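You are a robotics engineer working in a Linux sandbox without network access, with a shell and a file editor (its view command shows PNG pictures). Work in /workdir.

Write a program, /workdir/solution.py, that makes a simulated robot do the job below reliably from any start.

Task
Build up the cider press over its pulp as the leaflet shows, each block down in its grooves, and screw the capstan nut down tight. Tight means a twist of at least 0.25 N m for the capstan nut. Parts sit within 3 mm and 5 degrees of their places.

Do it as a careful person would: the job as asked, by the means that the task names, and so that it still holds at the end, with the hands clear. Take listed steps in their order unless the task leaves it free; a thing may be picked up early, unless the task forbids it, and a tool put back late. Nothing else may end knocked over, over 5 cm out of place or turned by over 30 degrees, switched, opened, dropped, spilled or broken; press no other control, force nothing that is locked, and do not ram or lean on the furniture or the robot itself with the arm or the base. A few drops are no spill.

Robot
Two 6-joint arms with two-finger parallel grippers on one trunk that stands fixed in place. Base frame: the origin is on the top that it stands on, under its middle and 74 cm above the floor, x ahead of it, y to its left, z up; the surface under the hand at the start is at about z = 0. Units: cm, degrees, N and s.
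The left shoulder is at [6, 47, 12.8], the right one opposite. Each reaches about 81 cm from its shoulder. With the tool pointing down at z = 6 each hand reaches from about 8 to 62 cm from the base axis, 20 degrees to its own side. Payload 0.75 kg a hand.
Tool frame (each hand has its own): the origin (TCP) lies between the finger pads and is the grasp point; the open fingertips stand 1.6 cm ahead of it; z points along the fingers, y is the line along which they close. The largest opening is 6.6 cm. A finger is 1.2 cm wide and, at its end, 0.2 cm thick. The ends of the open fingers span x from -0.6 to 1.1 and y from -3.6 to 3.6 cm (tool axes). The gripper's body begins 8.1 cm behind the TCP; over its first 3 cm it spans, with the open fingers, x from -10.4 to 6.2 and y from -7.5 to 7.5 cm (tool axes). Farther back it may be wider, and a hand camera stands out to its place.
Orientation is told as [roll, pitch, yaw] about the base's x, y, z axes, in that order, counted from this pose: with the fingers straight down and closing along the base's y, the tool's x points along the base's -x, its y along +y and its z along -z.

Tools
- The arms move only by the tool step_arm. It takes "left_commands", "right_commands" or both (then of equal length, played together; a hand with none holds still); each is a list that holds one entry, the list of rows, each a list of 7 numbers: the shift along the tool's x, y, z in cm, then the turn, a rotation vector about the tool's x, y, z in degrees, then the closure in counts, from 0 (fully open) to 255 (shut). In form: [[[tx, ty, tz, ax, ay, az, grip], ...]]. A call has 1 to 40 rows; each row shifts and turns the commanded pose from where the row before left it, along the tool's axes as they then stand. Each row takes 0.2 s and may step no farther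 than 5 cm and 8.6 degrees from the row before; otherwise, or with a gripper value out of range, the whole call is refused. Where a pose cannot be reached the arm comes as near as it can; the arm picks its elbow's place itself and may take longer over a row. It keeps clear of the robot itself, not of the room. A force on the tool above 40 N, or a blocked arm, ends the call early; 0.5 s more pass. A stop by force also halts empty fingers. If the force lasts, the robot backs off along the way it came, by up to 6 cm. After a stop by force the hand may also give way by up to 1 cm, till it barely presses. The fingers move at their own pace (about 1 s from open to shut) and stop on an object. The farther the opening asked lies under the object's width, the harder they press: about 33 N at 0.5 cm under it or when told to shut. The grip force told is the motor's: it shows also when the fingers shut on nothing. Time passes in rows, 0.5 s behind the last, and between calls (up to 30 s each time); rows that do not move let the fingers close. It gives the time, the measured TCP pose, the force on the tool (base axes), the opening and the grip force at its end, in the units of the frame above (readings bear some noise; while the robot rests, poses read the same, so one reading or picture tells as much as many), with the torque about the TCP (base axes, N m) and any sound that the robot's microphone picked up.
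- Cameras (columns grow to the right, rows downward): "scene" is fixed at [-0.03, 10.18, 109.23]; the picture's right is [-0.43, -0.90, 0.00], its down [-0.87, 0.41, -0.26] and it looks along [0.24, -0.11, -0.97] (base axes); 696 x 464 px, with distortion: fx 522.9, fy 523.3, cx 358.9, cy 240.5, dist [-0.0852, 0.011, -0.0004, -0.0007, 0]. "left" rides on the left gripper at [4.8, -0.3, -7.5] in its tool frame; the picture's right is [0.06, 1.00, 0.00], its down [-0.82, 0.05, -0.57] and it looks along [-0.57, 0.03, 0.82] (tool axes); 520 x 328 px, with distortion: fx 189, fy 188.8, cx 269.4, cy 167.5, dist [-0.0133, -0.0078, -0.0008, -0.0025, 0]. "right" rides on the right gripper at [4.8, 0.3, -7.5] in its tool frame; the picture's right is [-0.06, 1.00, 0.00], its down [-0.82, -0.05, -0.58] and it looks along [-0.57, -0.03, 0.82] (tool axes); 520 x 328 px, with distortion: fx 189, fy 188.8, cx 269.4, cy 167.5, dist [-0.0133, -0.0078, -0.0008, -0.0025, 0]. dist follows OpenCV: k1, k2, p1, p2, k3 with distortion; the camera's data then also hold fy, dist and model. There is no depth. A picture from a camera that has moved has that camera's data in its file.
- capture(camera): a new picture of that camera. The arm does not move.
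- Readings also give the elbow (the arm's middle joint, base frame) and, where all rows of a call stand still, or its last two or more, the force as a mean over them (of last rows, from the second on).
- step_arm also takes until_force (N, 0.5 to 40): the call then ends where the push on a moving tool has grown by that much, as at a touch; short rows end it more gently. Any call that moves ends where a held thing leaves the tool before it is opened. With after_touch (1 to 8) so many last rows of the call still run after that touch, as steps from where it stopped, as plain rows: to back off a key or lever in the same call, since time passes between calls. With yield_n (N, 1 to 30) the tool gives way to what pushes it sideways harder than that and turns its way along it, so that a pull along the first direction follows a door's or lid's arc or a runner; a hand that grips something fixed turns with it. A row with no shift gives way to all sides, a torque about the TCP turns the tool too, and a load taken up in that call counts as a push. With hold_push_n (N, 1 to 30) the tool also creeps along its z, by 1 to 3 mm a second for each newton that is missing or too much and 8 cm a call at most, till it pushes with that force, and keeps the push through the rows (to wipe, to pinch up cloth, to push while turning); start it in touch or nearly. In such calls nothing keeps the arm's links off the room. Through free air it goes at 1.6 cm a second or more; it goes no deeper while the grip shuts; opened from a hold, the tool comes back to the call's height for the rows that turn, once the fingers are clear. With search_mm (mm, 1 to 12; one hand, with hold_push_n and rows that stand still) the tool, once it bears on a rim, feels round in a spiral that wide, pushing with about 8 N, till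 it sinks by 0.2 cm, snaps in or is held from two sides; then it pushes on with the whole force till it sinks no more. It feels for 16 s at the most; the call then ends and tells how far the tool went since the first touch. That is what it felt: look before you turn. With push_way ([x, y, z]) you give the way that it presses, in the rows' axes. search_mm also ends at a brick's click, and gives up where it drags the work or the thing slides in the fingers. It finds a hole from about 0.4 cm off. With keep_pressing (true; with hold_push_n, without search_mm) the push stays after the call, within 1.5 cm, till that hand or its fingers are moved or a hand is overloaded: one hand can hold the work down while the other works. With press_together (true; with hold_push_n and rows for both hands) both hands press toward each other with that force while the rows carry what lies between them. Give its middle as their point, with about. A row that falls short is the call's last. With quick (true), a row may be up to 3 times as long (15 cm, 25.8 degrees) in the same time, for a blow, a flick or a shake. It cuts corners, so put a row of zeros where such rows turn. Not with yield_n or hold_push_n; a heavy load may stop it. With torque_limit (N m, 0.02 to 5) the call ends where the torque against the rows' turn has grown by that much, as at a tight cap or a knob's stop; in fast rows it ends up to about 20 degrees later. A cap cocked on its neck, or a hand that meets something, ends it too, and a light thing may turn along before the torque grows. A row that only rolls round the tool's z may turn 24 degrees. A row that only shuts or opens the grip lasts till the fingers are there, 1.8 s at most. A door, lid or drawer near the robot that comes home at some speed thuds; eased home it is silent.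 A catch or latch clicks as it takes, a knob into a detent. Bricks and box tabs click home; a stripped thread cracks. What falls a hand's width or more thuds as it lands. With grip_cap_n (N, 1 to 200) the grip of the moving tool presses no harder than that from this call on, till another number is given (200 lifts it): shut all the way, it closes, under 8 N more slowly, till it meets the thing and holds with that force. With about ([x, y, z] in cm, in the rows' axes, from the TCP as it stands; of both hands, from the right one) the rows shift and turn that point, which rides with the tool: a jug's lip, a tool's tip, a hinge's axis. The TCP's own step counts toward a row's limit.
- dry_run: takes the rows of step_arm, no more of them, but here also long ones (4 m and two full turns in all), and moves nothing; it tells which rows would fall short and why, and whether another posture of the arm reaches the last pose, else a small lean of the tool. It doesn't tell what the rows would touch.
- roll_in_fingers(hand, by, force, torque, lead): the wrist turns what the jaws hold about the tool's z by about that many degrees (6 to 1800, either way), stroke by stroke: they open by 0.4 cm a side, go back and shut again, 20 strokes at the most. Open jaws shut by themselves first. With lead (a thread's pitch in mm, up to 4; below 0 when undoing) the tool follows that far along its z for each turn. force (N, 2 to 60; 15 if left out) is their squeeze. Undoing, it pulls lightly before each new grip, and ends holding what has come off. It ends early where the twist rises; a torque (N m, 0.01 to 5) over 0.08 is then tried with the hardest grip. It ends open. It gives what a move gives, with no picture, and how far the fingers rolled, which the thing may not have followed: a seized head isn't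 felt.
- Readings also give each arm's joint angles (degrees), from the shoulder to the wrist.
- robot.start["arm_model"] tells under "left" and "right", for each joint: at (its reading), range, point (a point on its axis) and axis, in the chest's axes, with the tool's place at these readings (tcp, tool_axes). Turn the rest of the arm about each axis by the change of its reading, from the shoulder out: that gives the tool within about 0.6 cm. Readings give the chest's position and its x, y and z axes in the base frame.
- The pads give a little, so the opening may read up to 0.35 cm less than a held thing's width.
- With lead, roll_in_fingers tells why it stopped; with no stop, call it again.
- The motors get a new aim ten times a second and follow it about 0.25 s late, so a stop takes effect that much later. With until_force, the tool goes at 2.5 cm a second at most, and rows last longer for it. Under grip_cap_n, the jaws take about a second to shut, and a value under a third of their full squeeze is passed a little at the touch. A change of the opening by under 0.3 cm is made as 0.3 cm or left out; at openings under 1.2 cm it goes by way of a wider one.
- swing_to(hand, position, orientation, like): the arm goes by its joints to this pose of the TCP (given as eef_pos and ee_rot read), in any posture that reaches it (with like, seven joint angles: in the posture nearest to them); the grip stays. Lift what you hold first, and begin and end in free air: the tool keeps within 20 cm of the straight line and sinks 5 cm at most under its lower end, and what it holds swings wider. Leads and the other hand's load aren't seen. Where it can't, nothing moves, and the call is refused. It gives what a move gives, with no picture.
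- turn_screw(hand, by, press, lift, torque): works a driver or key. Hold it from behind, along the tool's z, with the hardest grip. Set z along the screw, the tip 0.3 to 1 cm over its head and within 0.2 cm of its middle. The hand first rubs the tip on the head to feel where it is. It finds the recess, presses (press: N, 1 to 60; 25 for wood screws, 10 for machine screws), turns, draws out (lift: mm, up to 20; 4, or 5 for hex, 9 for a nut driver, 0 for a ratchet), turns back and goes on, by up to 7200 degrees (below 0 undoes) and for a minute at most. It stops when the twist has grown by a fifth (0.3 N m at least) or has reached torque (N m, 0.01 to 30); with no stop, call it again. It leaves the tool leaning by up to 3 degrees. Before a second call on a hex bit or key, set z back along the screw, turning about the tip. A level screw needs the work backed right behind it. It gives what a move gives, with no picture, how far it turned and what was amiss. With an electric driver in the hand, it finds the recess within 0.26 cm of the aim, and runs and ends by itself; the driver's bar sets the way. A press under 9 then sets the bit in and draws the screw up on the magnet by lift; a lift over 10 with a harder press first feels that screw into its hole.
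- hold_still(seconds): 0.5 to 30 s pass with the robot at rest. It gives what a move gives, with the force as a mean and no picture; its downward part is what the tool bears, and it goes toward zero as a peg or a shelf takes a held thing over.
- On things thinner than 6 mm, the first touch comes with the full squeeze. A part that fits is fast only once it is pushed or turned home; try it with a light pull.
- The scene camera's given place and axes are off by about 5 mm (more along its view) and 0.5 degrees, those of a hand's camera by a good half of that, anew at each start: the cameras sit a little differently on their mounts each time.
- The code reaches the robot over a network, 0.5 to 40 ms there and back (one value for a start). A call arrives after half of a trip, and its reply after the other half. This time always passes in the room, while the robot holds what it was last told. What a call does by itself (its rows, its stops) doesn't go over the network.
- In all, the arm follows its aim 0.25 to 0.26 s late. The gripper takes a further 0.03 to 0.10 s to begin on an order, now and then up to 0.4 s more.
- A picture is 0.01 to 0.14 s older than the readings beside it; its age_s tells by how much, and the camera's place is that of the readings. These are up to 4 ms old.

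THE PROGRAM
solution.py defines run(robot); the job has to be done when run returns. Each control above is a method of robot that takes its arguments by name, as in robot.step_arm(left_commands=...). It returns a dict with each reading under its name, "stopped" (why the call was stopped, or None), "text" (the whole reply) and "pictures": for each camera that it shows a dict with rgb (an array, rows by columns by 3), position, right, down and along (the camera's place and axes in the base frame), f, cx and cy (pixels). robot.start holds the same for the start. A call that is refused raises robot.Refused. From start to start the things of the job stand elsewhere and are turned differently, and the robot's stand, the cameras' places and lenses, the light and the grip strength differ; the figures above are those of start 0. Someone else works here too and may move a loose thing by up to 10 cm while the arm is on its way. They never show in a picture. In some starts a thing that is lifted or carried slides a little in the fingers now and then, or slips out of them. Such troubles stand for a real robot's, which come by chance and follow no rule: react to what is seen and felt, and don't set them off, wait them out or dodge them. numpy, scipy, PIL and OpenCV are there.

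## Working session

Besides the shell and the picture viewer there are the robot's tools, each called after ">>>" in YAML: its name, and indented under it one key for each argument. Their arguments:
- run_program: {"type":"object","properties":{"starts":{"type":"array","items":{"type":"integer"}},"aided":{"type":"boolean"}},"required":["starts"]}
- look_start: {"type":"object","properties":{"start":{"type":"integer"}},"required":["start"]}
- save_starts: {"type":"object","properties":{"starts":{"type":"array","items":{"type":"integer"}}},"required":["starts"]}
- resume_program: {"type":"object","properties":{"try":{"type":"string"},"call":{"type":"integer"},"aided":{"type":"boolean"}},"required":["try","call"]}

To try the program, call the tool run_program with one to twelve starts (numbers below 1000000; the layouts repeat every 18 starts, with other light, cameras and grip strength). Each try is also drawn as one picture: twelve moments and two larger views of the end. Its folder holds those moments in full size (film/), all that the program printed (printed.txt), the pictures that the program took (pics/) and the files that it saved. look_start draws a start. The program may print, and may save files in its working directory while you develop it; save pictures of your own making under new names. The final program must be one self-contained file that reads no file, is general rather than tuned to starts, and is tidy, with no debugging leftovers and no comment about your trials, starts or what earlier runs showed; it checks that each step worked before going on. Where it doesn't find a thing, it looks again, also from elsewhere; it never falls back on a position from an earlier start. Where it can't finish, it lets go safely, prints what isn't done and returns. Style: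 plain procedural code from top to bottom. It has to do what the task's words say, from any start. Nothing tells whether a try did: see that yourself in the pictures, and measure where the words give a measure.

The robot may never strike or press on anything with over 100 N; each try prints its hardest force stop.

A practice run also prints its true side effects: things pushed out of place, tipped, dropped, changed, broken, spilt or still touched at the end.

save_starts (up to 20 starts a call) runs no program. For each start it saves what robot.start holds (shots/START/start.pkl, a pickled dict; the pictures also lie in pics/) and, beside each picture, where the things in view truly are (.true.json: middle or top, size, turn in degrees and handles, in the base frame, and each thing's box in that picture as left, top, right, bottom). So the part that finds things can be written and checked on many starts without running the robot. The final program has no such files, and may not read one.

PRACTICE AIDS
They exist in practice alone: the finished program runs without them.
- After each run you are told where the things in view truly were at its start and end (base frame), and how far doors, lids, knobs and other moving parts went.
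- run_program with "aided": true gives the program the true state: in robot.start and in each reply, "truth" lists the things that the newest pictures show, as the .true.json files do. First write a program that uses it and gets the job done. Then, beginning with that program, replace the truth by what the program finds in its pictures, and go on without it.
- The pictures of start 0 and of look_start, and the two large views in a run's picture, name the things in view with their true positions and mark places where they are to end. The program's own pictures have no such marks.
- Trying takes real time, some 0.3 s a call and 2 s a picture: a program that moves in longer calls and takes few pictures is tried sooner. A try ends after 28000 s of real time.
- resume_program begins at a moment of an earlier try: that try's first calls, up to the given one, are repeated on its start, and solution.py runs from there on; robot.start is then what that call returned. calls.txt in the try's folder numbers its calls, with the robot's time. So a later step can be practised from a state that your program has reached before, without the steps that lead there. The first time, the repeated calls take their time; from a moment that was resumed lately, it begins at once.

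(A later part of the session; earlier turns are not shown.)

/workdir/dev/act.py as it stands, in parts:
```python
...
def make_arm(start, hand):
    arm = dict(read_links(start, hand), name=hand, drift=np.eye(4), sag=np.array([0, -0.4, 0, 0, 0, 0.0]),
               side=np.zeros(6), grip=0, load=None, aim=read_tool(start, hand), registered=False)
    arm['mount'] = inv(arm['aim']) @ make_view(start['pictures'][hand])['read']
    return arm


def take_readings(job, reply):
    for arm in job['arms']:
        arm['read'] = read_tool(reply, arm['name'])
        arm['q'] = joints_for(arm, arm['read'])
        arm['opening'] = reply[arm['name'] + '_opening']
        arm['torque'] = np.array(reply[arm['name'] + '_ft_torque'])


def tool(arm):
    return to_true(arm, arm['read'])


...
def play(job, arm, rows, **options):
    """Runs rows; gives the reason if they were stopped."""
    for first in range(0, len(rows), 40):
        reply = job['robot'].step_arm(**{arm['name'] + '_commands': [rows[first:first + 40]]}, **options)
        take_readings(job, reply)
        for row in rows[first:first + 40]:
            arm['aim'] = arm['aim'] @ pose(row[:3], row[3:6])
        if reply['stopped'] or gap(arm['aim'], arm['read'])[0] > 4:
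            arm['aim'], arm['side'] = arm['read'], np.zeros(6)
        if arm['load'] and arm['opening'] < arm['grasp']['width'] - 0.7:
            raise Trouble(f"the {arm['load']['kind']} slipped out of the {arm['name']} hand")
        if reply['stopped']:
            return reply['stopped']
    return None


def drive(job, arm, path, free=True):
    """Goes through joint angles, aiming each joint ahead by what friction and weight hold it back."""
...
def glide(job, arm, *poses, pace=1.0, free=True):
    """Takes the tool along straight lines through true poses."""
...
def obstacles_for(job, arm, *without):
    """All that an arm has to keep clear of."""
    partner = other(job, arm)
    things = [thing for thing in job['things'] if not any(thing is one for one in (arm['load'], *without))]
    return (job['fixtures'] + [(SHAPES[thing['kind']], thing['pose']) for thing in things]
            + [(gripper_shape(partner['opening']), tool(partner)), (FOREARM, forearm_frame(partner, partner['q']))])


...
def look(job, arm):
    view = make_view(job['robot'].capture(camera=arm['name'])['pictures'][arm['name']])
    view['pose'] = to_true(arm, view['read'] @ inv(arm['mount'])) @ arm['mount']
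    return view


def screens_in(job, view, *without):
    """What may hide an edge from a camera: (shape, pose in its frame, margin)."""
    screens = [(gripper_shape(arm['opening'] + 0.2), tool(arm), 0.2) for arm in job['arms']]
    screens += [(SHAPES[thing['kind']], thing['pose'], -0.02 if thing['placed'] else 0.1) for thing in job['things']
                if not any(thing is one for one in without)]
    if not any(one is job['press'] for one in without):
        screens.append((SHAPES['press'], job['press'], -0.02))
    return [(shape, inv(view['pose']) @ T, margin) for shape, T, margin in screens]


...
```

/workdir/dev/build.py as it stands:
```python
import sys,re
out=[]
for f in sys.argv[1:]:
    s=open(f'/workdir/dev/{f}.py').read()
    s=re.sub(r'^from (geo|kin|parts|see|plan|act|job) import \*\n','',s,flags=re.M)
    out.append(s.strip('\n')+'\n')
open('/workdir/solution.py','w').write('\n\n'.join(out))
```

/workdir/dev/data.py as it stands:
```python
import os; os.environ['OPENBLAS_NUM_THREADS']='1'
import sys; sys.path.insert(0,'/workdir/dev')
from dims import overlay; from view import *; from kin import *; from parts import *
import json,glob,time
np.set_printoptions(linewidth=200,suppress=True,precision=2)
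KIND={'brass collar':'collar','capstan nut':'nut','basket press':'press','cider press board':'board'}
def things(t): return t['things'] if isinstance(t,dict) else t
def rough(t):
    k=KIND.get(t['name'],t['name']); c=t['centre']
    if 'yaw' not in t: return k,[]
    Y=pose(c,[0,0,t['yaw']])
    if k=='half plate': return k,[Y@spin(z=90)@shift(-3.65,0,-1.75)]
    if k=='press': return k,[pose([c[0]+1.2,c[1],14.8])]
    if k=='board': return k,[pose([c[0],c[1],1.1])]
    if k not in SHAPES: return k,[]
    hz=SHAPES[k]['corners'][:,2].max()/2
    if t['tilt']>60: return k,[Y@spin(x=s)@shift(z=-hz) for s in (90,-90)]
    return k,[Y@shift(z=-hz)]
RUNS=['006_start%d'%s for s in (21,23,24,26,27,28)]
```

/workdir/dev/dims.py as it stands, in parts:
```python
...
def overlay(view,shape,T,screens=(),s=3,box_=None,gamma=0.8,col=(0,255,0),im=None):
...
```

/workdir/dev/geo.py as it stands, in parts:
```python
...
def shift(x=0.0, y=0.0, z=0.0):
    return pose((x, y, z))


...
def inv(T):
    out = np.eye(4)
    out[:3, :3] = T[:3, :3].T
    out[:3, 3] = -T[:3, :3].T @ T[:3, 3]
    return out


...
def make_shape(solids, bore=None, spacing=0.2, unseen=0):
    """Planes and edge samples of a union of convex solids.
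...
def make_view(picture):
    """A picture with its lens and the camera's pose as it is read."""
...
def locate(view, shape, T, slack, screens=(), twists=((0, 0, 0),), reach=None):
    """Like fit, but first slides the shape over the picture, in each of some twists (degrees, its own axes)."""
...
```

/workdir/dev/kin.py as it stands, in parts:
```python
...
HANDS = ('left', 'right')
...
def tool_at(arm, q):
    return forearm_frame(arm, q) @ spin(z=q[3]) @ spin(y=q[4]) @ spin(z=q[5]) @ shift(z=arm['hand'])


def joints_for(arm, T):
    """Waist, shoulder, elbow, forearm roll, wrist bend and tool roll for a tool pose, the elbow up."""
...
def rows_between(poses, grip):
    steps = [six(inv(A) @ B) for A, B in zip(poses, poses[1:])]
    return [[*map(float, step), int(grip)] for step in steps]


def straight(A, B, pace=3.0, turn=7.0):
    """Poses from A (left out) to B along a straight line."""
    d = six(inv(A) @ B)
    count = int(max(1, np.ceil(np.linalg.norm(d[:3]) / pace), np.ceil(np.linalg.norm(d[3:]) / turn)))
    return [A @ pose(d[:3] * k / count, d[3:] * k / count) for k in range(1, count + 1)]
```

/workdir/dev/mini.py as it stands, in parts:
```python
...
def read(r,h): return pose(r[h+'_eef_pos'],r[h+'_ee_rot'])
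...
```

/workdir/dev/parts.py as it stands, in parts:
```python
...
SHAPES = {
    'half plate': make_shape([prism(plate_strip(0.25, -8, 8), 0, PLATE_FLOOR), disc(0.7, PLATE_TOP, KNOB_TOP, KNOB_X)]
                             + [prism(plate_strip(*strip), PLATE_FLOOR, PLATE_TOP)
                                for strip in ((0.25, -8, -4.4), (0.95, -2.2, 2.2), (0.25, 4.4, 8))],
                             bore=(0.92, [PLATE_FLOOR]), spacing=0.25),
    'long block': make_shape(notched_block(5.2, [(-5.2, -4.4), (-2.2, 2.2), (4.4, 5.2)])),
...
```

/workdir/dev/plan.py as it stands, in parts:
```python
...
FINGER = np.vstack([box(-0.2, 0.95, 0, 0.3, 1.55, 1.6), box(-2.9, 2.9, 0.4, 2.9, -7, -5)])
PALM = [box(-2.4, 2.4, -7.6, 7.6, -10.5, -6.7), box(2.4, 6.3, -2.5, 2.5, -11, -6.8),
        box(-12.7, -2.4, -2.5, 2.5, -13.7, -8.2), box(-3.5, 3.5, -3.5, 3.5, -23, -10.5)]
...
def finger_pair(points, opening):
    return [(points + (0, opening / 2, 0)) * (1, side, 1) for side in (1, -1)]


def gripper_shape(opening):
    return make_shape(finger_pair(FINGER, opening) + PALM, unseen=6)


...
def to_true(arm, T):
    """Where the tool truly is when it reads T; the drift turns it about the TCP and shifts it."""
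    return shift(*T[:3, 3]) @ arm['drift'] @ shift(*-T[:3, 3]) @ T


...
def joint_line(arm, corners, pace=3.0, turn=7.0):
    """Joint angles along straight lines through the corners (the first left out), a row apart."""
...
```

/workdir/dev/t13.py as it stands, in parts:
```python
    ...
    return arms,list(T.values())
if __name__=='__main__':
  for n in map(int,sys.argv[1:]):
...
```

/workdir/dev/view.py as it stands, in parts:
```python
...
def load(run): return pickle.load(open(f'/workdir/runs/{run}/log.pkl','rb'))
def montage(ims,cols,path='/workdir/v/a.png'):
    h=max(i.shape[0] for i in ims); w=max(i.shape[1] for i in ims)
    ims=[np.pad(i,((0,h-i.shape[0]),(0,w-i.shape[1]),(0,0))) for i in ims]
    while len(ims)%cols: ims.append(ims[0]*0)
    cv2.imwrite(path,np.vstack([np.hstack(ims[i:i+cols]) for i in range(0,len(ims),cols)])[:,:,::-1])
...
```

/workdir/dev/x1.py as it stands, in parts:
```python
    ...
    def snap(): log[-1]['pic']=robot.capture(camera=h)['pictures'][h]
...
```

```bash
cd /workdir/dev; cat > rl.py <<'E'
from data import *
from act import *
import act
def rough_pose(t):
    k,W=rough(t); return k,(W[0] if W else None)
def getjob(snap):
    job=dict(press=snap['press'],things=[dict(t) for t in snap['things']],arms=[dict(a) for a in snap['arms']],fixtures=snap.get('fixtures',[]))
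    for a in job['arms']: a['load']=None if a['load'] is None else job['things'][a['load']]
    return job
def getview(e,job):
    cam=e['args']['camera']; v=make_view(e['reply']['pictures'][cam]); arm=None
    if cam!='scene':
        arm=job['arms'][HANDS.index(cam)]; v['pose']=to_true(arm,v['read']@inv(arm['mount']))@arm['mount']
    else: v['pose']=v['read']
    return v,arm
def draw(job,v,s=2,box_=None,gamma=0.8,press=True):
    h,w=v['rgb'].shape[:2]; b=box_ or (0,0,w,h); im=None
    im=overlay(v,SHAPES['press'],inv(v['pose'])@(job['press'] if press else shift(z=900)),screens_in(job,v,job['press']),s=s,box_=b,gamma=gamma,col=(0,255,255))
    for t in job['things']: im=overlay(v,SHAPES[t['kind']],inv(v['pose'])@t['pose'],screens_in(job,v,t),s=s,box_=b,im=im,col=(0,255,0))
    return im
def calls(L,a=0,b=9999):
    for e in L:
        if a<=e['n']<=b:
            r=e['reply']; x=''
            if e['call']=='step_arm':
                h=[k for k in e['args'] if 'commands' in k][0].split('_')[0]
                x=f"{h[0]} rows{len(e['args'][h+'_commands'][0])} p{r[h+'_eef_pos']} F{r[h+'_contact_force']} op{r[h+'_opening']} {r['stopped'] or ''}"
            elif e['call']=='capture': x=e['args']['camera']
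            print(e['n'],r.get('t',''),'/'.join(e['stack'][:3]),x)
E
cat > t16.py <<'E'
from rl import *
ims=[]
for run in('008_start0','008_start16'):
    L=load(run); calls(L); job=getjob(L[-1]['job']); v,arm=getview(L[-1],job)
    ims.append(draw(job,v,s=2,box_=(130,0,400,250)))
    t=time.time(); r=locate(v,SHAPES['press'],inv(v['pose'])@job['press'],np.array([1,1,1,3,3,3.0])*1.5,screens_in(job,v,job['press']),[(x, y, z) for x in (-3, 3) for y in (-3, 3) for z in (-3, 3)]); print(r[1:3],time.time()-t)
    v['pose']=job['press']@inv(r[0]); ims.append(draw(job,v,s=2,box_=(130,0,400,250)))
montage(ims,2)
E
python3 t16.py
```

```text
1 1.7 travel/drive/play l rows5 p[28.01, 18.99, 29.52] F[7.6, -10.6, 8.5] op6.6 
2 5.4 take_post/travel/drive r rows15 p[32.88, -14.23, 29.75] F[10.3, 8.3, 6.2] op6.6 
3  take_post/look right
(0.0, 0) 0.34333109855651855
1 1.6 travel/drive/play l rows5 p[27.74, 20.32, 29.75] F[7.8, -10.4, 7.9] op6.6 
2 5.4 take_post/travel/drive r rows15 p[27.83, -14.36, 29.87] F[7.2, 7.4, 6.6] op6.6 
3  take_post/look right
(0.0, 0) 0.3607206344604492
```

View /workdir/v/a.png

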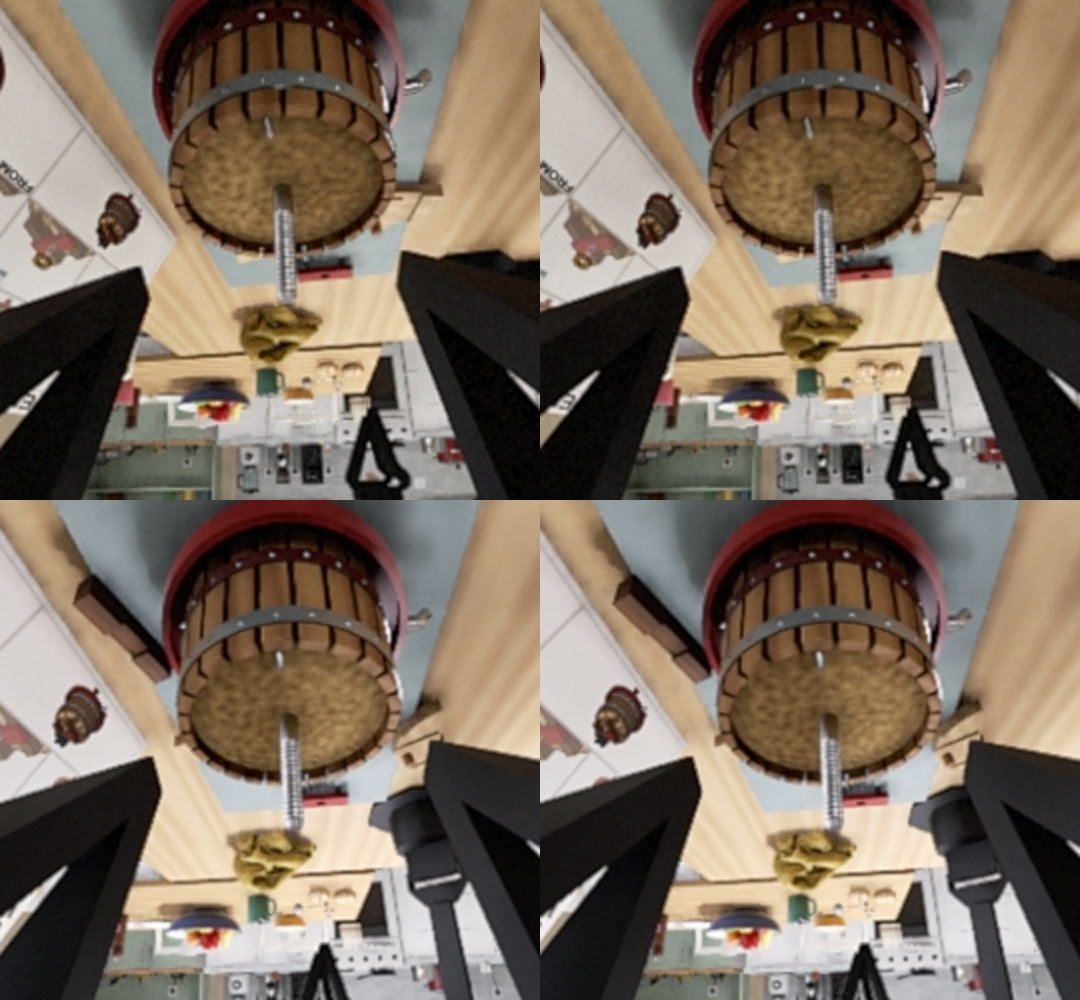

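```bash
cd /workdir/dev; python3 - <<'E'
s=open('plan.py').read()
s=s.replace("""def gripper_shape(opening):
    return make_shape(finger_pair(FINGER, opening) + PALM, unseen=6)""","""def gripper_shape(opening, palm=True):
    solids = finger_pair(FINGER, opening) + PALM * palm
    return make_shape(solids, unseen=len(solids))""")
open('plan.py','w').write(s)
s=open('act.py').read()
s=s.replace("""[(gripper_shape(arm['opening'] + 0.2), tool(arm), 0.2) for arm in job['arms']]""","""[(gripper_shape(arm['opening'] + 0.2, arm['name'] != view['camera']), tool(arm), 0.2) for arm in job['arms']]""")
s=s.replace("""    view['pose'] = to_true(arm, view['read'] @ inv(arm['mount'])) @ arm['mount']
    return view""","""    return dict(view, camera=arm['name'], pose=to_true(arm, view['read'] @ inv(arm['mount'])) @ arm['mount'])""")
open('act.py','w').write(s)
s=open('rl.py').read()
s=s.replace("arm=None\n","arm=None; v['camera']=cam\n")
open('rl.py','w').write(s)
E
python3 t16.py | grep -v /; python3 build.py geo kin parts plan act x2
```

```text
(0.565684389455782, 1460) 2.008519172668457
(0.5395145548158571, 1480) 1.3354737758636475
```

>>> run_program:
  starts: [0,1,4]
  aided: true

```text
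start 0: the program ran to its end; ended at 134 s after 95 calls; force stops 0; side effects: none; picture: runs/009_start0/film.png
truly, at the start (base frame, cm): half plate middle [23.6, 19.9, 2.9], turned -9.0 degrees; half plate middle [40.9, 21.9, 2.9], turned 91.0 degrees; long block middle [22.0, -29.1, 2.4], turned -52.0 degrees; long block middle [48.1, -30.9, 2.4], turned 178.0 degrees; dark block middle [15.9, -15.8, 1.3], turned -87.0 degrees; dark block middle [47.3, -15.8, 2.4], turned -57.0 degrees; thrust bar middle [31.0, 35.0, 2.7], turned 0.0 degrees; brass collar middle [38.0, -30.5, 2.4], turned -90.0 degrees; capstan nut middle [27.2, -38.9, 2.3], turned 70.0 degrees; basket press middle [32.8, 0.5, 11.9], turned -90.0 degrees; cider press board middle [34.0, 0.5, 1.3], turned -90.0 degrees; cider press leaflet middle [62.9, 3.4, 13.3], turned -88.0 degrees
truly, at the end (base frame, cm): half plate middle [37.8, 0.5, 15.5], turned -90.0 degrees; half plate middle [30.2, 0.4, 15.5], turned 90.0 degrees; long block middle [22.0, -29.1, 2.4], turned -52.0 degrees; long block middle [48.1, -30.9, 2.4], turned 178.0 degrees; dark block middle [15.9, -15.8, 1.3], turned -87.0 degrees; dark block middle [47.3, -15.8, 2.4], turned -57.0 degrees; thrust bar middle [31.0, 35.0, 2.7], turned 0.0 degrees; capstan nut middle [27.2, -38.9, 2.3], turned 70.0 degrees; basket press middle [32.8, 0.5, 11.9], turned -90.0 degrees; cider press board middle [34.0, 0.5, 1.3], turned -90.0 degrees; cider press leaflet middle [62.9, 3.4, 13.3], turned -88.0 degrees
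9 things
15 t73 half plate 1 seen [ 0.22  0.02 -0.78] -0.3 tilt 0.7 true (array([ 0.15,  0.  , -1.05]), -90.0, 0)
59 t128 half plate -1 seen [-0.13 -0.06 -0.79] -179.5 tilt 0.6 true (array([-0.15, -0.1 , -1.05]), 90.0, 0)
Traceback (most recent call last):
  File "solution.py", line 916, in run
    pick(job,arm,thing,m[1]); n=robot.n
                       ~^^^
TypeError: 'NoneType' object is not subscriptable

start 1: the program ran to its end; ended at 58 s after 35 calls; force stops 0; side effects: none; picture: runs/009_start1/film.png
truly, at the start (base frame, cm): half plate middle [22.3, 19.5, 2.9], turned -117.0 degrees; half plate middle [39.2, 22.0, 2.9], turned -90.0 degrees; long block middle [26.5, -15.5, 2.4], turned 0.0 degrees; long block middle [45.6, -24.8, 2.4], turned 109.0 degrees; dark block middle [25.9, -30.3, 2.4], turned 89.0 degrees; dark block middle [40.0, -15.5, 2.4], turned 0.0 degrees; thrust bar middle [31.0, 35.0, 2.7], turned 0.0 degrees; brass collar middle [38.0, -30.5, 2.4], turned -90.0 degrees; capstan nut middle [20.2, -33.1, 2.3], turned -94.0 degrees; basket press middle [32.8, 0.5, 11.9], turned -90.0 degrees; cider press board middle [34.0, 0.5, 1.3], turned -90.0 degrees; cider press leaflet middle [62.9, 10.4, 13.3], turned -91.0 degrees
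truly, at the end (base frame, cm): half plate middle [37.7, 0.5, 15.5], turned -90.0 degrees; half plate middle [30.2, 19.8, 2.9], turned -89.0 degrees; long block middle [26.5, -15.5, 2.4], turned 0.0 degrees; long block middle [45.6, -24.8, 2.4], turned 109.0 degrees; dark block middle [25.9, -30.3, 2.4], turned 89.0 degrees; dark block middle [40.0, -15.5, 2.4], turned 0.0 degrees; thrust bar middle [31.0, 35.0, 2.7], turned 0.0 degrees; capstan nut middle [20.2, -33.1, 2.3], turned -94.0 degrees; basket press middle [32.8, 0.5, 11.9], turned -90.0 degrees; cider press leaflet middle [62.9, 10.4, 13.3], turned -91.0 degrees; cider press board middle [34.0, 0.5, 1.3], turned -90.0 degrees; yellow t-shirt middle [42.8, 60.9, 3.3], its own corners (two of the hem, then the upper outer ends) [[41.3, 56.5, 0.1], [40.9, 62.0, 0.1], [40.9, 70.8, 0.1], [48.0, 56.4, 0.1]], the middle of its top edge [43.0, 63.9, 5.7], 19% lying open
9 things
14 t49 half plate 1 seen [ 0.1  -0.01 -0.84] -0.5 tilt 0.5 true (array([ 0.05,  0.  , -1.05]), -90.0, 0)
Traceback (most recent call last):
  File "solution.py", line 916, in run
    pick(job,arm,thing,m[1]); n=robot.n
    ~~~~^^^^^^^^^^^^^^^^^^^^
  File "solution.py", line 777, in pick
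    raise Trouble(f"the {thing['kind']} is not where it was")
<run_path>.Trouble: the half plate is not where it was

start 4: the program ran to its end; ended at 123 s after 94 calls; force stops 0; side effects: none; picture: runs/009_start4/film.png
truly, at the start (base frame, cm): half plate middle [18.9, 22.5, 2.9], turned 8.0 degrees; half plate middle [39.2, 22.0, 2.9], turned -90.0 degrees; long block middle [25.2, -20.9, 2.4], turned 148.0 degrees; long block middle [43.0, -28.0, 2.4], turned -84.0 degrees; dark block middle [25.3, -27.2, 2.4], turned -6.0 degrees; dark block middle [43.4, -13.4, 2.4], turned -24.0 degrees; thrust bar middle [31.0, 35.0, 2.7], turned 0.0 degrees; brass collar middle [38.0, -30.5, 2.4], turned -90.0 degrees; capstan nut middle [26.4, -36.9, 2.3], turned -156.0 degrees; basket press middle [32.8, 0.5, 11.9], turned -90.0 degrees; cider press board middle [34.0, 0.5, 1.3], turned -90.0 degrees; cider press leaflet middle [63.2, -2.0, 13.3], turned -97.0 degrees
truly, at the end (base frame, cm): half plate middle [37.6, 0.5, 15.5], turned -89.0 degrees; half plate middle [30.2, 0.4, 15.5], turned 90.0 degrees; long block middle [25.2, -20.9, 2.4], turned 148.0 degrees; long block middle [43.0, -28.0, 2.4], turned -84.0 degrees; dark block middle [25.3, -27.2, 2.4], turned -6.0 degrees; dark block middle [43.4, -13.4, 2.4], turned -24.0 degrees; thrust bar middle [31.0, 35.0, 2.7], turned 0.0 degrees; brass collar middle [38.0, -30.5, 2.4], turned -90.0 degrees; capstan nut middle [26.4, -36.9, 2.3], turned -156.0 degrees; basket press middle [32.8, 0.5, 11.9], turned -90.0 degrees; cider press board middle [34.0, 0.5, 1.3], turned -90.0 degrees; cider press leaflet middle [63.2, -2.0, 13.3], turned -97.0 degrees
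9 things
13 t66 half plate 1 seen [ 0.02 -0.02 -0.85] 0.5 tilt 0.3 true (array([-0.05, -0.06, -1.05]), -89.0, 0)
58 t117 half plate -1 seen [-0.15 -0.05 -0.85] -179.7 tilt 0.5 true (array([-0.15, -0.1 , -1.05]), 90.0, 0)
Traceback (most recent call last):
  File "solution.py", line 916, in run
    pick(job,arm,thing,m[1]); n=robot.n
                       ~^^^
TypeError: 'NoneType' object is not subscriptable
```

```bash
cd /workdir/dev; cat > t16.py <<'E'
from rl import *
L=load('009_start0'); calls(L,6,50); ims=[]
E=[e for e in L if 'after' in e]
for e in (E[1],E[-4],E[-2],E[-1]):
    job=getjob(e['after']); v,arm=getview(e,job); ims.append(draw(job,v,s=1.5 and 2,box_=(110,0,430,250)))
montage(ims,2)
E
python3 t16.py
```

```text
6  take_post/look right
7 22.8 pick/travel/drive l rows20 p[21.23, 22.14, 10.96] F[1.0, -9.1, -0.2] op4.0 
8  pick/look left
9 25.1 pick/settle/glide l rows6 p[22.6, 22.13, 6.95] F[-1.5, -1.8, 5.2] op4.0 
10  pick/look left
11 26.8 pick/settle/glide l rows4 p[23.57, 22.15, 4.71] F[-1.3, -2.2, 6.1] op4.0 
12 27.7 pick/settle/glide l rows2 p[23.28, 21.92, 4.64] F[0.2, -3.4, 2.5] op4.0 
13 28.8 pick/set_grip/play l rows1 p[23.24, 21.96, 4.6] F[1.2, -0.8, 2.9] op1.29 
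14 30.8 pick/glide/drive l rows7 p[22.98, 22.17, 9.58] F[2.2, 0.9, -10.1] op1.29 
15  pick/look left
16 42.3 put/travel/drive l rows40 p[42.96, 6.05, 25.02] F[-11.9, 10.4, -7.2] op1.27 
17 43.9 put/travel/drive l rows5 p[41.21, 1.37, 19.42] F[-13.1, 11.7, -5.7] op1.27 
18  put/both/survey_press left
19  put/both right
20 46.5 put/settle/glide l rows4 p[39.93, 1.24, 18.46] F[15.8, -14.5, 0.3] op1.27 
21 47.4 put/settle/glide l rows2 p[39.82, 1.55, 18.4] F[13.7, -12.8, 0.1] op1.27 
22 48.3 put/settle/glide l rows2 p[39.68, 1.15, 18.52] F[-7.6, 8.9, -2.6] op1.27 
23 49.3 put/settle/glide l rows2 p[39.99, 1.41, 18.44] F[11.0, -10.5, -0.8] op1.27 
24  put/both/survey_press left
25  put/both right
26 51.8 put/settle/glide l rows2 p[39.56, 1.29, 18.5] F[13.1, -12.0, 0.3] op1.27 
27 52.7 put/settle/glide l rows2 p[39.38, 1.46, 18.28] F[-10.0, 8.6, -3.9] op1.27 
28 53.6 put/settle/glide l rows2 p[39.7, 1.48, 18.27] F[-8.0, 8.3, -1.3] op1.27 
29 54.6 put/settle/glide l rows2 p[39.53, 1.27, 18.34] F[-11.6, 10.7, -4.1] op1.27 
30  put/both/survey_press left
31  put/both right
32 57.1 put/settle/glide l rows2 p[39.73, 1.4, 18.24] F[7.9, -8.2, -1.8] op1.27 
33 58.0 put/settle/glide l rows2 p[39.53, 1.12, 18.55] F[12.7, -12.9, -0.9] op1.27 
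34 58.9 put/settle/glide l rows2 p[39.51, 1.52, 18.29] F[-11.0, 10.0, -4.9] op1.27 
35 59.9 put/settle/glide l rows2 p[39.73, 1.19, 18.5] F[-3.5, 4.9, -0.3] op1.27 
36  put/both/survey_press left
37  put/both right
38 62.5 put/settle/glide l rows2 p[39.51, 1.43, 18.19] F[14.5, -12.9, 0.1] op1.27 
39 63.4 put/settle/glide l rows2 p[39.54, 1.23, 18.41] F[12.4, -11.7, 0.3] op1.27 
40 64.4 put/settle/glide l rows2 p[39.67, 1.36, 18.34] F[10.8, -11.4, -1.2] op1.27 
41 65.3 put/settle/glide l rows2 p[39.45, 1.38, 18.41] F[9.6, -11.0, -2.3] op1.27 
42  put/both/survey_press left
43  put/both right
44 68.4 put/glide/drive l rows7 p[39.78, 1.29, 17.09] F[3.3, -0.3, 11.7] op1.27 
45  put/both/survey_press left
46  put/both right
47 71.3 put/set_grip/play l rows1 p[39.78, 1.28, 17.1] F[4.2, -2.9, 1.6] op2.37 
48 72.9 put/glide/drive l rows5 p[39.7, 2.7, 20.38] F[1.1, -1.1, -7.0] op2.37 
49  put/both/survey_press left
50  put/both right
```

View /workdir/v/a.png

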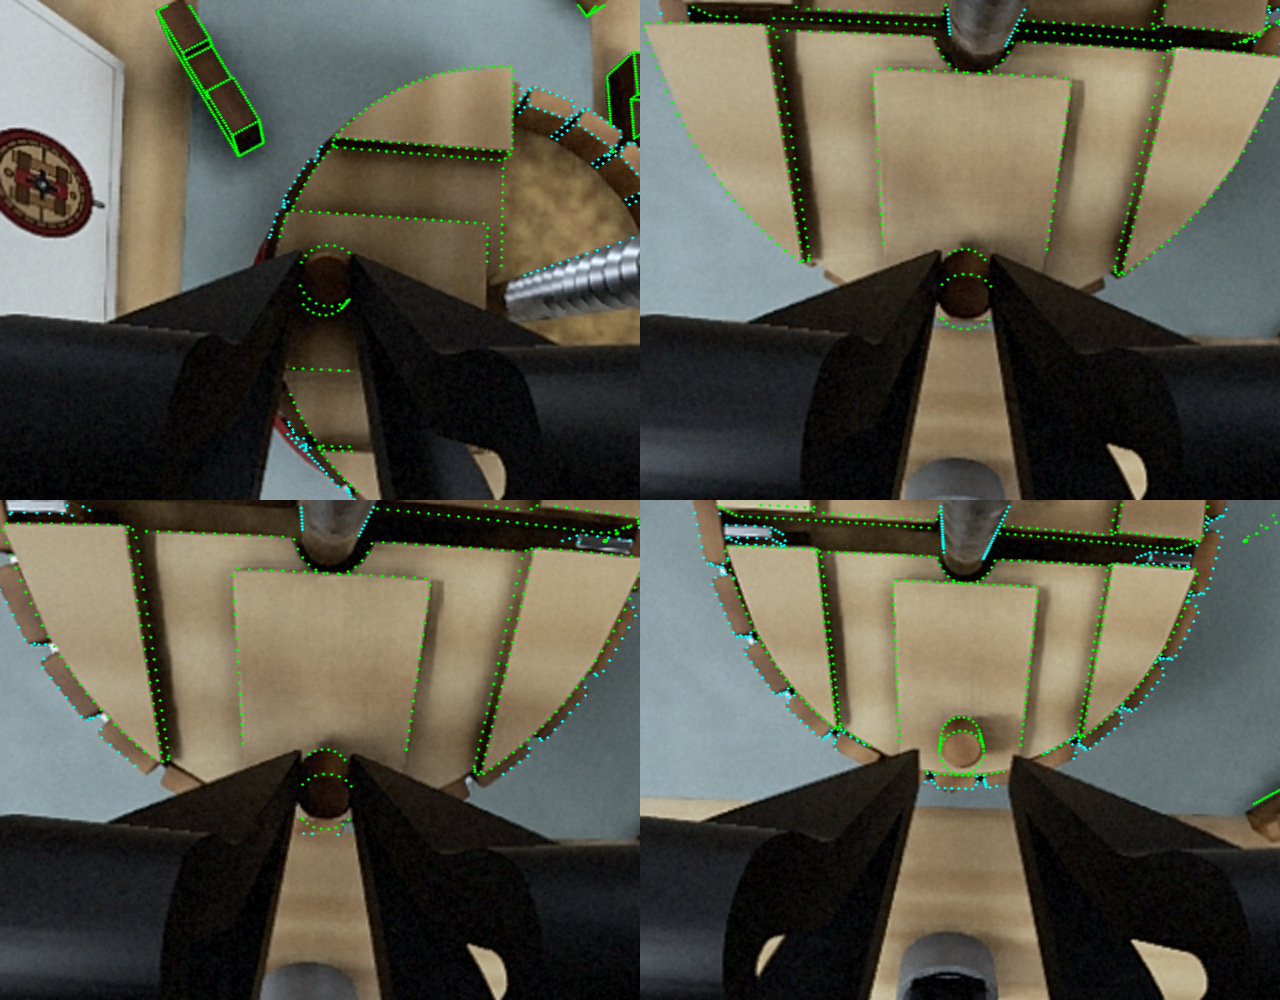

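```bash
cd /workdir/dev; cat > t17.py <<'E'
from rl import *
def steps(run):
    L=load(run); out=[]
    for e,f in zip(L,L[1:]):
        if e['call']!='step_arm': continue
        h=[k for k in e['args'] if 'commands' in k][0].split('_')[0]; i=HANDS.index(h)
        a,b=e['job']['arms'][i],f['job']['arms'][i]
        out.append((e['n'],h,e['stack'][1],joints_for(a,a['aim']),joints_for(a,b['aim']),a['q'],b['q']))
    return out
if __name__=='__main__':
  for n,h,s,c0,c1,q0,q1 in steps(sys.argv[1]):
    if int(sys.argv[2])<=n<=int(sys.argv[3]): print(n,h[0],s[:6],'dcmd',c1-c0,'dq',q1-q0,'lag',c1-q1)
E
python3 t17.py 009_start0 17 48;  python3 t17.py 009_start4 59 80
```

```text
17 l travel dcmd [ -2.38  11.04  -7.71  -6.88   6.41 -20.32] dq [ -2.37  11.46  -8.17  -6.77   6.54 -20.15] lag [-0.17  0.01  0.02 -0.4  -0.28  0.11]
20 l settle dcmd [-1.02 -4.12  7.27 -1.46 -5.54  2.45] dq [-0.99 -2.52  6.45 -1.53 -5.02  2.13] lag [-0.2  -1.58  0.85 -0.32 -0.8   0.44]
21 l settle dcmd [-0.05 -0.15  0.18  0.92  0.91 -1.19] dq [ 0.01 -0.53  0.77  0.5  -0.06 -0.62] lag [-0.26 -1.21  0.26  0.1   0.17 -0.14]
22 l settle dcmd [-0.05  1.91 -1.24 -1.08  0.16  0.11] dq [-0.16  0.67 -1.17 -0.59  0.81 -0.22] lag [-0.15  0.04  0.19 -0.39 -0.49  0.19]
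23 l settle dcmd [ 0.52 -1.9   1.3   0.99 -1.29  1.08] dq [ 0.17 -0.46  0.87  0.51 -1.12  0.79] lag [ 0.19 -1.4   0.61  0.1  -0.66  0.48]
26 l settle dcmd [-0.82 -0.68  1.29 -0.89 -1.05 -1.11] dq [-0.4  -0.93  1.66 -0.54 -1.51 -0.64] lag [-0.23 -1.15  0.25 -0.25 -0.2   0.02]
27 l settle dcmd [-0.    1.86 -1.13  1.12  1.25  1.  ] dq [-0.04  0.11 -0.08  0.45  0.86  0.68] lag [-0.19  0.61 -0.81  0.42  0.19  0.33]
28 l settle dcmd [ 0.47  0.14 -0.27 -0.04 -1.04 -1.15] dq [ 0.15  0.05  0.02  0.12 -0.62 -0.46] lag [ 0.13  0.69 -1.1   0.25 -0.24 -0.35]
29 l settle dcmd [-0.53  0.1  -0.29 -0.94  1.05  0.02] dq [-0.01  0.36 -0.57 -0.76  0.68  0.05] lag [-0.39  0.43 -0.81  0.07  0.14 -0.38]
32 l settle dcmd [-0.12 -1.85  1.03  1.37 -1.19  0.13] dq [-0.11 -0.01 -0.1   1.25 -0.19 -0.07] lag [-0.4  -1.41  0.31  0.19 -0.86 -0.18]
33 l settle dcmd [-0.02 -0.2   0.29 -1.25 -0.22  0.15] dq [-0.17 -0.4   0.5  -0.97 -0.86  0.18] lag [-0.25 -1.21  0.11 -0.09 -0.23 -0.2 ]
34 l settle dcmd [ 0.56  1.76 -0.9   1.13  1.27  0.01] dq [ 0.08  0.02 -0.07  1.09  1.   -0.37] lag [ 0.22  0.53 -0.72 -0.06  0.04  0.18]
35 l settle dcmd [ 0.05  0.1  -0.05 -1.35 -1.13  1.11] dq [ 0.2   0.21 -0.17 -1.37 -0.81  1.13] lag [ 0.07  0.42 -0.6  -0.04 -0.28  0.16]
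38 l settle dcmd [-0.63 -1.8   1.02  1.48  0.92 -1.57] dq [-0.22 -0.1   0.27  1.09  0.54 -0.99] lag [-0.34 -1.27  0.15  0.35  0.1  -0.42]
39 l settle dcmd [-0.   -0.06 -0.03 -1.02 -1.07  0.06] dq [-0.02 -0.04 -0.08 -0.56 -0.42 -0.32] lag [-0.33 -1.29  0.2  -0.11 -0.56 -0.04]
40 l settle dcmd [ 0.01 -0.03  0.04  1.02  0.06  1.11] dq [-0.03 -0.04 -0.01  0.82 -0.07  0.87] lag [-0.28 -1.28  0.24  0.09 -0.43  0.21]
41 l settle dcmd [ 0.48  0.01  0.04 -1.23  0.91 -1.18] dq [ 0.12 -0.03  0.01 -0.77  0.62 -0.95] lag [ 0.08 -1.24  0.28 -0.37 -0.14 -0.03]
44 l glide dcmd [ 0.04  2.24  2.82 -1.26 -4.05  3.72] dq [ 0.35  0.32  2.56 -2.06 -3.37  3.95] lag [-0.24  0.67  0.53  0.43 -0.82 -0.26]
47 l set_gr dcmd [0. 0. 0. 0. 0. 0.] dq [-0.04 -0.04  0.05  0.07 -0.11 -0.07] lag [-0.2   0.71  0.49  0.36 -0.71 -0.19]
48 l glide dcmd [ 1.33 -4.51 -3.35  1.24  5.33 -2.  ] dq [ 1.15 -3.11 -1.42  1.14  4.33 -1.55] lag [-0.02 -0.68 -1.44  0.46  0.28 -0.64]
59 l travel dcmd [-35.67  10.57 -34.67  10.76  16.63 144.08] dq [-35.85   8.86 -34.8   11.29  17.43 143.39] lag [-0.06  0.51 -0.51  0.25 -0.39  0.17]
62 l settle dcmd [ 1.49  1.7   1.34 -1.24 -2.46  1.57] dq [ 1.16  1.36  1.05 -0.46 -2.88  1.28] lag [ 0.27  0.84 -0.22 -0.53  0.03  0.46]
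63 l settle dcmd [ 0.28  0.28 -1.19 -0.08  1.12  0.33] dq [ 0.25  0.34 -0.66 -0.39  0.67  0.78] lag [ 0.3   0.78 -0.76 -0.22  0.48  0.01]
64 l settle dcmd [ 0.09  0.01  0.94  1.03 -1.01 -1.09] dq [ 0.15  0.13  0.53  0.58 -0.8  -1.13] lag [ 0.24  0.66 -0.34  0.23  0.27  0.05]
65 l settle dcmd [-0.47 -1.74 -1.08 -1.03  1.23  1.41] dq [ 0.02 -0.06 -0.32 -0.43  0.87  1.25] lag [-0.25 -1.02 -1.11 -0.37  0.63  0.22]
68 l settle dcmd [ 0.83  2.13 -1.37 -0.8   1.19 -1.48] dq [ 0.46  0.49 -1.57 -0.89  1.29 -1.18] lag [ 0.12  0.62 -0.9  -0.28  0.52 -0.08]
69 l settle dcmd [-0.5  -0.01  0.96  0.1  -0.94  1.13] dq [-0.08  0.39  0.11 -0.01 -0.03  1.03] lag [-0.3   0.23 -0.05 -0.18 -0.38  0.02]
70 l settle dcmd [ 0.   -1.96  0.07  0.9  -0.11 -1.3 ] dq [-0.13 -0.59 -0.01  0.85 -0.43 -1.07] lag [-0.17 -1.14  0.04 -0.13 -0.06 -0.2 ]
71 l settle dcmd [ 0.54  1.79  0.08 -1.38  1.03  1.16] dq [ 0.14  0.21  0.19 -1.23  0.53  0.8 ] lag [ 0.24  0.45 -0.08 -0.28  0.45  0.16]
74 l settle dcmd [-0.   -1.89  0.48  1.08 -1.48 -1.5 ] dq [ 0.02 -0.03  0.04  0.83 -0.59 -1.23] lag [ 0.21 -1.42  0.37 -0.03 -0.44 -0.11]
75 l settle dcmd [-0.02 -0.18  0.34 -1.16 -0.11  1.17] dq [ 0.09 -0.36  0.49 -0.95 -0.54  0.91] lag [ 0.1  -1.24  0.22 -0.24 -0.01  0.15]
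76 l settle dcmd [-0.53  1.75 -0.05  1.2   1.12 -1.16] dq [-0.19 -0.01  0.08  0.96  0.88 -0.84] lag [-0.25  0.53  0.1   0.    0.23 -0.18]
77 l settle dcmd [ 0.5   0.12 -0.91 -1.17 -1.18  1.11] dq [ 0.13  0.01  0.09 -0.91 -1.18  0.86] lag [ 0.12  0.63 -0.89 -0.25  0.23  0.07]
80 l settle dcmd [ 0.2  -1.74  0.11 -0.16  1.11 -0.05] dq [ 0.21  0.07 -0.54 -0.17  1.31  0.07] lag [ 0.11 -1.19 -0.24 -0.24  0.03 -0.05]
```

```bash
cd /workdir/dev
cat > x3.py <<'E'
import pickle
def run(robot):
    job={'robot':robot,'arms':[make_arm(robot.start,h) for h in HANDS],'dice':np.random.default_rng(0),'things':[],'fixtures':[],'press':None}
    take_readings(job,robot.start); L,R=job['arms']; rng=np.random.default_rng(1); log=[]
    glide(job,L,shift(0,25,0)@tool(L),pace=4)
    q0=np.array([50,38,55,-21,77,-60.]); drive(job,R,joint_line(R,[R['q'],q0-[0,8,0,0,0,0],q0]))
    def cmd(tag,qs,still=1):
        c0=joints_for(R,R['aim']); a=R['q']; aims=[R['aim']]+[tool_at(R,q) for q in qs]; aims+=aims[-1:]*still
        play(job,R,rows_between(aims,0)); log.append((tag,c0,np.array(qs),a,R['q']))
    S=np.array([.3,1.0,.8,.4,.4,.4]); C=np.array([0,-.4,0,0,0,0])
    for j in (0,2,3,4,1):
        for k in range(22):
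            c=joints_for(R,R['aim']); s=-np.sign(R['q'][j]-q0[j]+rng.normal(0,.4)); c[j]=R['q'][j]+C[j]+s*S[j]*rng.uniform(.7,2.6 if j!=1 else 1.9); cmd('one%d'%j,[c])
    for k in range(16):
        q=q0+C+rng.normal(0,.3,6); sg=rng.choice([-1,1],6); cmd('dith',[q+sg*S*a for a in (2,-1.8,1.6,-1.45,1.3,-1.15,1.0,-.85,.7,0)])
    for k in range(16):
        q=q0+C+rng.normal(0,.3,6); cmd('uni',[q-S*3,q-S*3,q+.6*S])
    pickle.dump(log,open('log.pkl','wb'))
E
python3 build.py geo kin parts plan act x3
```

```text
(no output)
```

>>> run_program:
  starts: [0,4]
  aided: true

```text
start 0: the program crashed; ended at 113 s after 114 calls; force stops 0; side effects: none; picture: runs/010_start0/film.png
truly, at the start (base frame, cm): half plate middle [23.6, 19.9, 2.9], turned -9.0 degrees; half plate middle [40.9, 21.9, 2.9], turned 91.0 degrees; long block middle [22.0, -29.1, 2.4], turned -52.0 degrees; long block middle [48.1, -30.9, 2.4], turned 178.0 degrees; dark block middle [15.9, -15.8, 1.3], turned -87.0 degrees; dark block middle [47.3, -15.8, 2.4], turned -57.0 degrees; thrust bar middle [31.0, 35.0, 2.7], turned 0.0 degrees; brass collar middle [38.0, -30.5, 2.4], turned -90.0 degrees; capstan nut middle [27.2, -38.9, 2.3], turned 70.0 degrees; basket press middle [32.8, 0.5, 11.9], turned -90.0 degrees; cider press board middle [34.0, 0.5, 1.3], turned -90.0 degrees; cider press leaflet middle [62.9, 3.4, 13.3], turned -88.0 degrees
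truly, at the end (base frame, cm): half plate middle [23.6, 19.9, 2.9], turned -9.0 degrees; half plate middle [40.9, 21.9, 2.9], turned 91.0 degrees; long block middle [22.0, -29.1, 2.4], turned -52.0 degrees; long block middle [48.1, -30.9, 2.4], turned 178.0 degrees; dark block middle [15.9, -15.8, 1.3], turned -87.0 degrees; dark block middle [47.3, -15.8, 2.4], turned -57.0 degrees; thrust bar middle [31.0, 35.0, 2.7], turned 0.0 degrees; brass collar middle [38.0, -30.5, 2.4], turned -90.0 degrees; capstan nut middle [27.2, -38.9, 2.3], turned 70.0 degrees; basket press middle [32.8, 0.5, 11.9], turned -90.0 degrees; cider press board middle [34.0, 0.5, 1.3], turned -90.0 degrees; cider press leaflet middle [62.9, 3.4, 13.3], turned -88.0 degrees; yellow t-shirt middle [42.8, 60.9, 3.3], its own corners (two of the hem, then the upper outer ends) [[41.3, 56.5, 0.1], [40.9, 62.0, 0.1], [40.9, 70.8, 0.1], [48.0, 56.4, 0.1]], the middle of its top edge [43.0, 63.9, 5.7], 19% lying open
Traceback (most recent call last):
  File "solution.py", line 882, in run
    q=q0+C+rng.normal(0,.3,6); sg=rng.choice([-1,1],6); cmd('dith',[q+sg*S*a for a in (2,-1.8,1.6,-1.45,1.3,-1.15,1.0,-.85,.7,0)])
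                                                        ~~~^^^^^^^^^^^^^^^^^^^^^^^^^^^^^^^^^^^^^^^^^^^^^^^^^^^^^^^^^^^^^^^^^^^^^^^
  File "solution.py", line 876, in cmd
    play(job,R,rows_between(aims,0)); log.append((tag,c0,np.array(qs),a,R['q']))
    ~~~~^^^^^^^^^^^^^^^^^^^^^^^^^^^^
  File "solution.py", line 628, in play
    reply = job['robot'].step_arm(**{arm['name'] + '_commands': [rows[first:first + 40]]}, **options)
Refused: row 2 steps farther than a row can; nothing moved

start 4: the program crashed; ended at 112 s after 114 calls; force stops 0; side effects: none; picture: runs/010_start4/film.png
truly, at the start (base frame, cm): half plate middle [18.9, 22.5, 2.9], turned 8.0 degrees; half plate middle [39.2, 22.0, 2.9], turned -90.0 degrees; long block middle [25.2, -20.9, 2.4], turned 148.0 degrees; long block middle [43.0, -28.0, 2.4], turned -84.0 degrees; dark block middle [25.3, -27.2, 2.4], turned -6.0 degrees; dark block middle [43.4, -13.4, 2.4], turned -24.0 degrees; thrust bar middle [31.0, 35.0, 2.7], turned 0.0 degrees; brass collar middle [38.0, -30.5, 2.4], turned -90.0 degrees; capstan nut middle [26.4, -36.9, 2.3], turned -156.0 degrees; basket press middle [32.8, 0.5, 11.9], turned -90.0 degrees; cider press board middle [34.0, 0.5, 1.3], turned -90.0 degrees; cider press leaflet middle [63.2, -2.0, 13.3], turned -97.0 degrees
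truly, at the end (base frame, cm): half plate middle [18.9, 22.5, 2.9], turned 8.0 degrees; half plate middle [39.2, 22.0, 2.9], turned -90.0 degrees; long block middle [25.2, -20.9, 2.4], turned 148.0 degrees; long block middle [43.0, -28.0, 2.4], turned -84.0 degrees; dark block middle [25.3, -27.2, 2.4], turned -6.0 degrees; dark block middle [43.4, -13.4, 2.4], turned -24.0 degrees; thrust bar middle [31.0, 35.0, 2.7], turned 0.0 degrees; brass collar middle [38.0, -30.5, 2.4], turned -90.0 degrees; capstan nut middle [26.4, -36.9, 2.3], turned -156.0 degrees; basket press middle [32.8, 0.5, 11.9], turned -90.0 degrees; cider press leaflet middle [63.2, -2.0, 13.3], turned -97.0 degrees; cider press board middle [34.0, 0.5, 1.3], turned -90.0 degrees; yellow t-shirt middle [42.8, 60.9, 3.3], its own corners (two of the hem, then the upper outer ends) [[41.3, 56.5, 0.1], [40.9, 62.0, 0.1], [40.9, 70.8, 0.1], [48.0, 56.4, 0.1]], the middle of its top edge [43.0, 63.9, 5.7], 19% lying open
Traceback (most recent call last):
  File "solution.py", line 882, in run
    q=q0+C+rng.normal(0,.3,6); sg=rng.choice([-1,1],6); cmd('dith',[q+sg*S*a for a in (2,-1.8,1.6,-1.45,1.3,-1.15,1.0,-.85,.7,0)])
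                                                        ~~~^^^^^^^^^^^^^^^^^^^^^^^^^^^^^^^^^^^^^^^^^^^^^^^^^^^^^^^^^^^^^^^^^^^^^^^
  File "solution.py", line 876, in cmd
    play(job,R,rows_between(aims,0)); log.append((tag,c0,np.array(qs),a,R['q']))
    ~~~~^^^^^^^^^^^^^^^^^^^^^^^^^^^^
  File "solution.py", line 628, in play
    reply = job['robot'].step_arm(**{arm['name'] + '_commands': [rows[first:first + 40]]}, **options)
Refused: row 2 steps farther than a row can; nothing moved
```

```bash
cd /workdir/dev; cat > t18.py <<'E'
from rl import *
for run in('010_start0','010_start4'):
    L=load(run); print(run)
    for j in(0,1,2,3,4):
        r=sorted([(qs[-1][j]-a[j],qs[-1][j]-b[j],np.abs(np.delete(b-a,j)).max()) for t,c0,qs,a,b in L if t=='one%d'%j]); r=np.array(r)
        print(j,' '.join('%.2f>%.2f'%(x,y) for x,y,_ in r),'| others %.2f'%np.median(r[:,2]))
    for tag in('dith','uni'):
        r=np.array([qs[-1]-b for t,c0,qs,a,b in L if t==tag]); print(tag,r.mean(0),r.std(0))
E
python3 t18.py
```

```text
Traceback (most recent call last):
  File "/workdir/dev/t18.py", line 3, in <module>
    L=load(run); print(run)
  File "/workdir/dev/view.py", line 2, in load
    def load(run): return pickle.load(open(f'/workdir/runs/{run}/log.pkl','rb'))
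                                      ~~~~^^^^^^^^^^^^^^^^^^^^^^^^^^^^^^^^^^^^^
FileNotFoundError: [Errno 2] No such file or directory: '/workdir/runs/010_start0/log.pkl'
```

```bash
cd /workdir/dev; sed -n 5,6p ../runs/010_start0/calls.txt | cut -c1-400
python3 - <<'E'
s=open('x3.py').read()
s=s.replace("aims=[R['aim']]+[tool_at(R,q) for q in qs]; aims+=aims[-1:]*still","aims=[R['aim']]\n        for q in qs: aims+=straight(aims[-1],tool_at(R,q),4.8,8.4)\n        aims+=aims[-1:]*still")
s=s.replace("a,R['q']))","a,R['q'])); pickle.dump(log,open('log.pkl','wb'))")
s=s.replace("(2,-1.8,1.6,-1.45,1.3,-1.15,1.0,-.85,.7,0)","(1.7,-1.6,1.5,-1.35,1.2,-1.1,1.0,-.85,.7,0)")
open('x3.py','w').write(s)
E
python3 build.py geo kin parts plan act x3
```

```text
5 9.8 s step_arm
6 10.7 s step_arm
```

>>> run_program:
  starts: [0]
  aided: true

```text
start 0: the program ran to its end; ended at 183 s after 144 calls; force stops 0; side effects: none; picture: runs/011_start0/film.png
truly, at the start (base frame, cm): half plate middle [23.6, 19.9, 2.9], turned -9.0 degrees; half plate middle [40.9, 21.9, 2.9], turned 91.0 degrees; long block middle [22.0, -29.1, 2.4], turned -52.0 degrees; long block middle [48.1, -30.9, 2.4], turned 178.0 degrees; dark block middle [15.9, -15.8, 1.3], turned -87.0 degrees; dark block middle [47.3, -15.8, 2.4], turned -57.0 degrees; thrust bar middle [31.0, 35.0, 2.7], turned 0.0 degrees; brass collar middle [38.0, -30.5, 2.4], turned -90.0 degrees; capstan nut middle [27.2, -38.9, 2.3], turned 70.0 degrees; basket press middle [32.8, 0.5, 11.9], turned -90.0 degrees; cider press board middle [34.0, 0.5, 1.3], turned -90.0 degrees; cider press leaflet middle [62.9, 3.4, 13.3], turned -88.0 degrees
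truly, at the end (base frame, cm): half plate middle [23.6, 19.9, 2.9], turned -9.0 degrees; half plate middle [40.9, 21.9, 2.9], turned 91.0 degrees; long block middle [22.0, -29.1, 2.4], turned -52.0 degrees; long block middle [48.1, -30.9, 2.4], turned 178.0 degrees; dark block middle [15.9, -15.8, 1.3], turned -87.0 degrees; dark block middle [47.3, -15.8, 2.4], turned -57.0 degrees; thrust bar middle [31.0, 35.0, 2.7], turned 0.0 degrees; brass collar middle [38.0, -30.5, 2.4], turned -90.0 degrees; capstan nut middle [27.2, -38.9, 2.3], turned 70.0 degrees; basket press middle [32.8, 0.5, 11.9], turned -90.0 degrees; cider press board middle [34.0, 0.5, 1.3], turned -90.0 degrees; cider press leaflet middle [62.9, 3.4, 13.3], turned -88.0 degrees; yellow t-shirt middle [42.8, 60.9, 3.3], its own corners (two of the hem, then the upper outer ends) [[41.3, 56.5, 0.1], [40.9, 62.0, 0.1], [40.9, 70.8, 0.1], [48.0, 56.4, 0.1]], the middle of its top edge [43.0, 63.9, 5.7], 19% lying open
```

```bash
cd /workdir/dev; sed -i "s/('010_start0','010_start4')/sys.argv[1:]/" t18.py; python3 t18.py 011_start0
```

```text
  File "/workdir/dev/t18.py", line 2
    for run insys.argv[1:]:
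            ^^^^^
SyntaxError: invalid syntax
```

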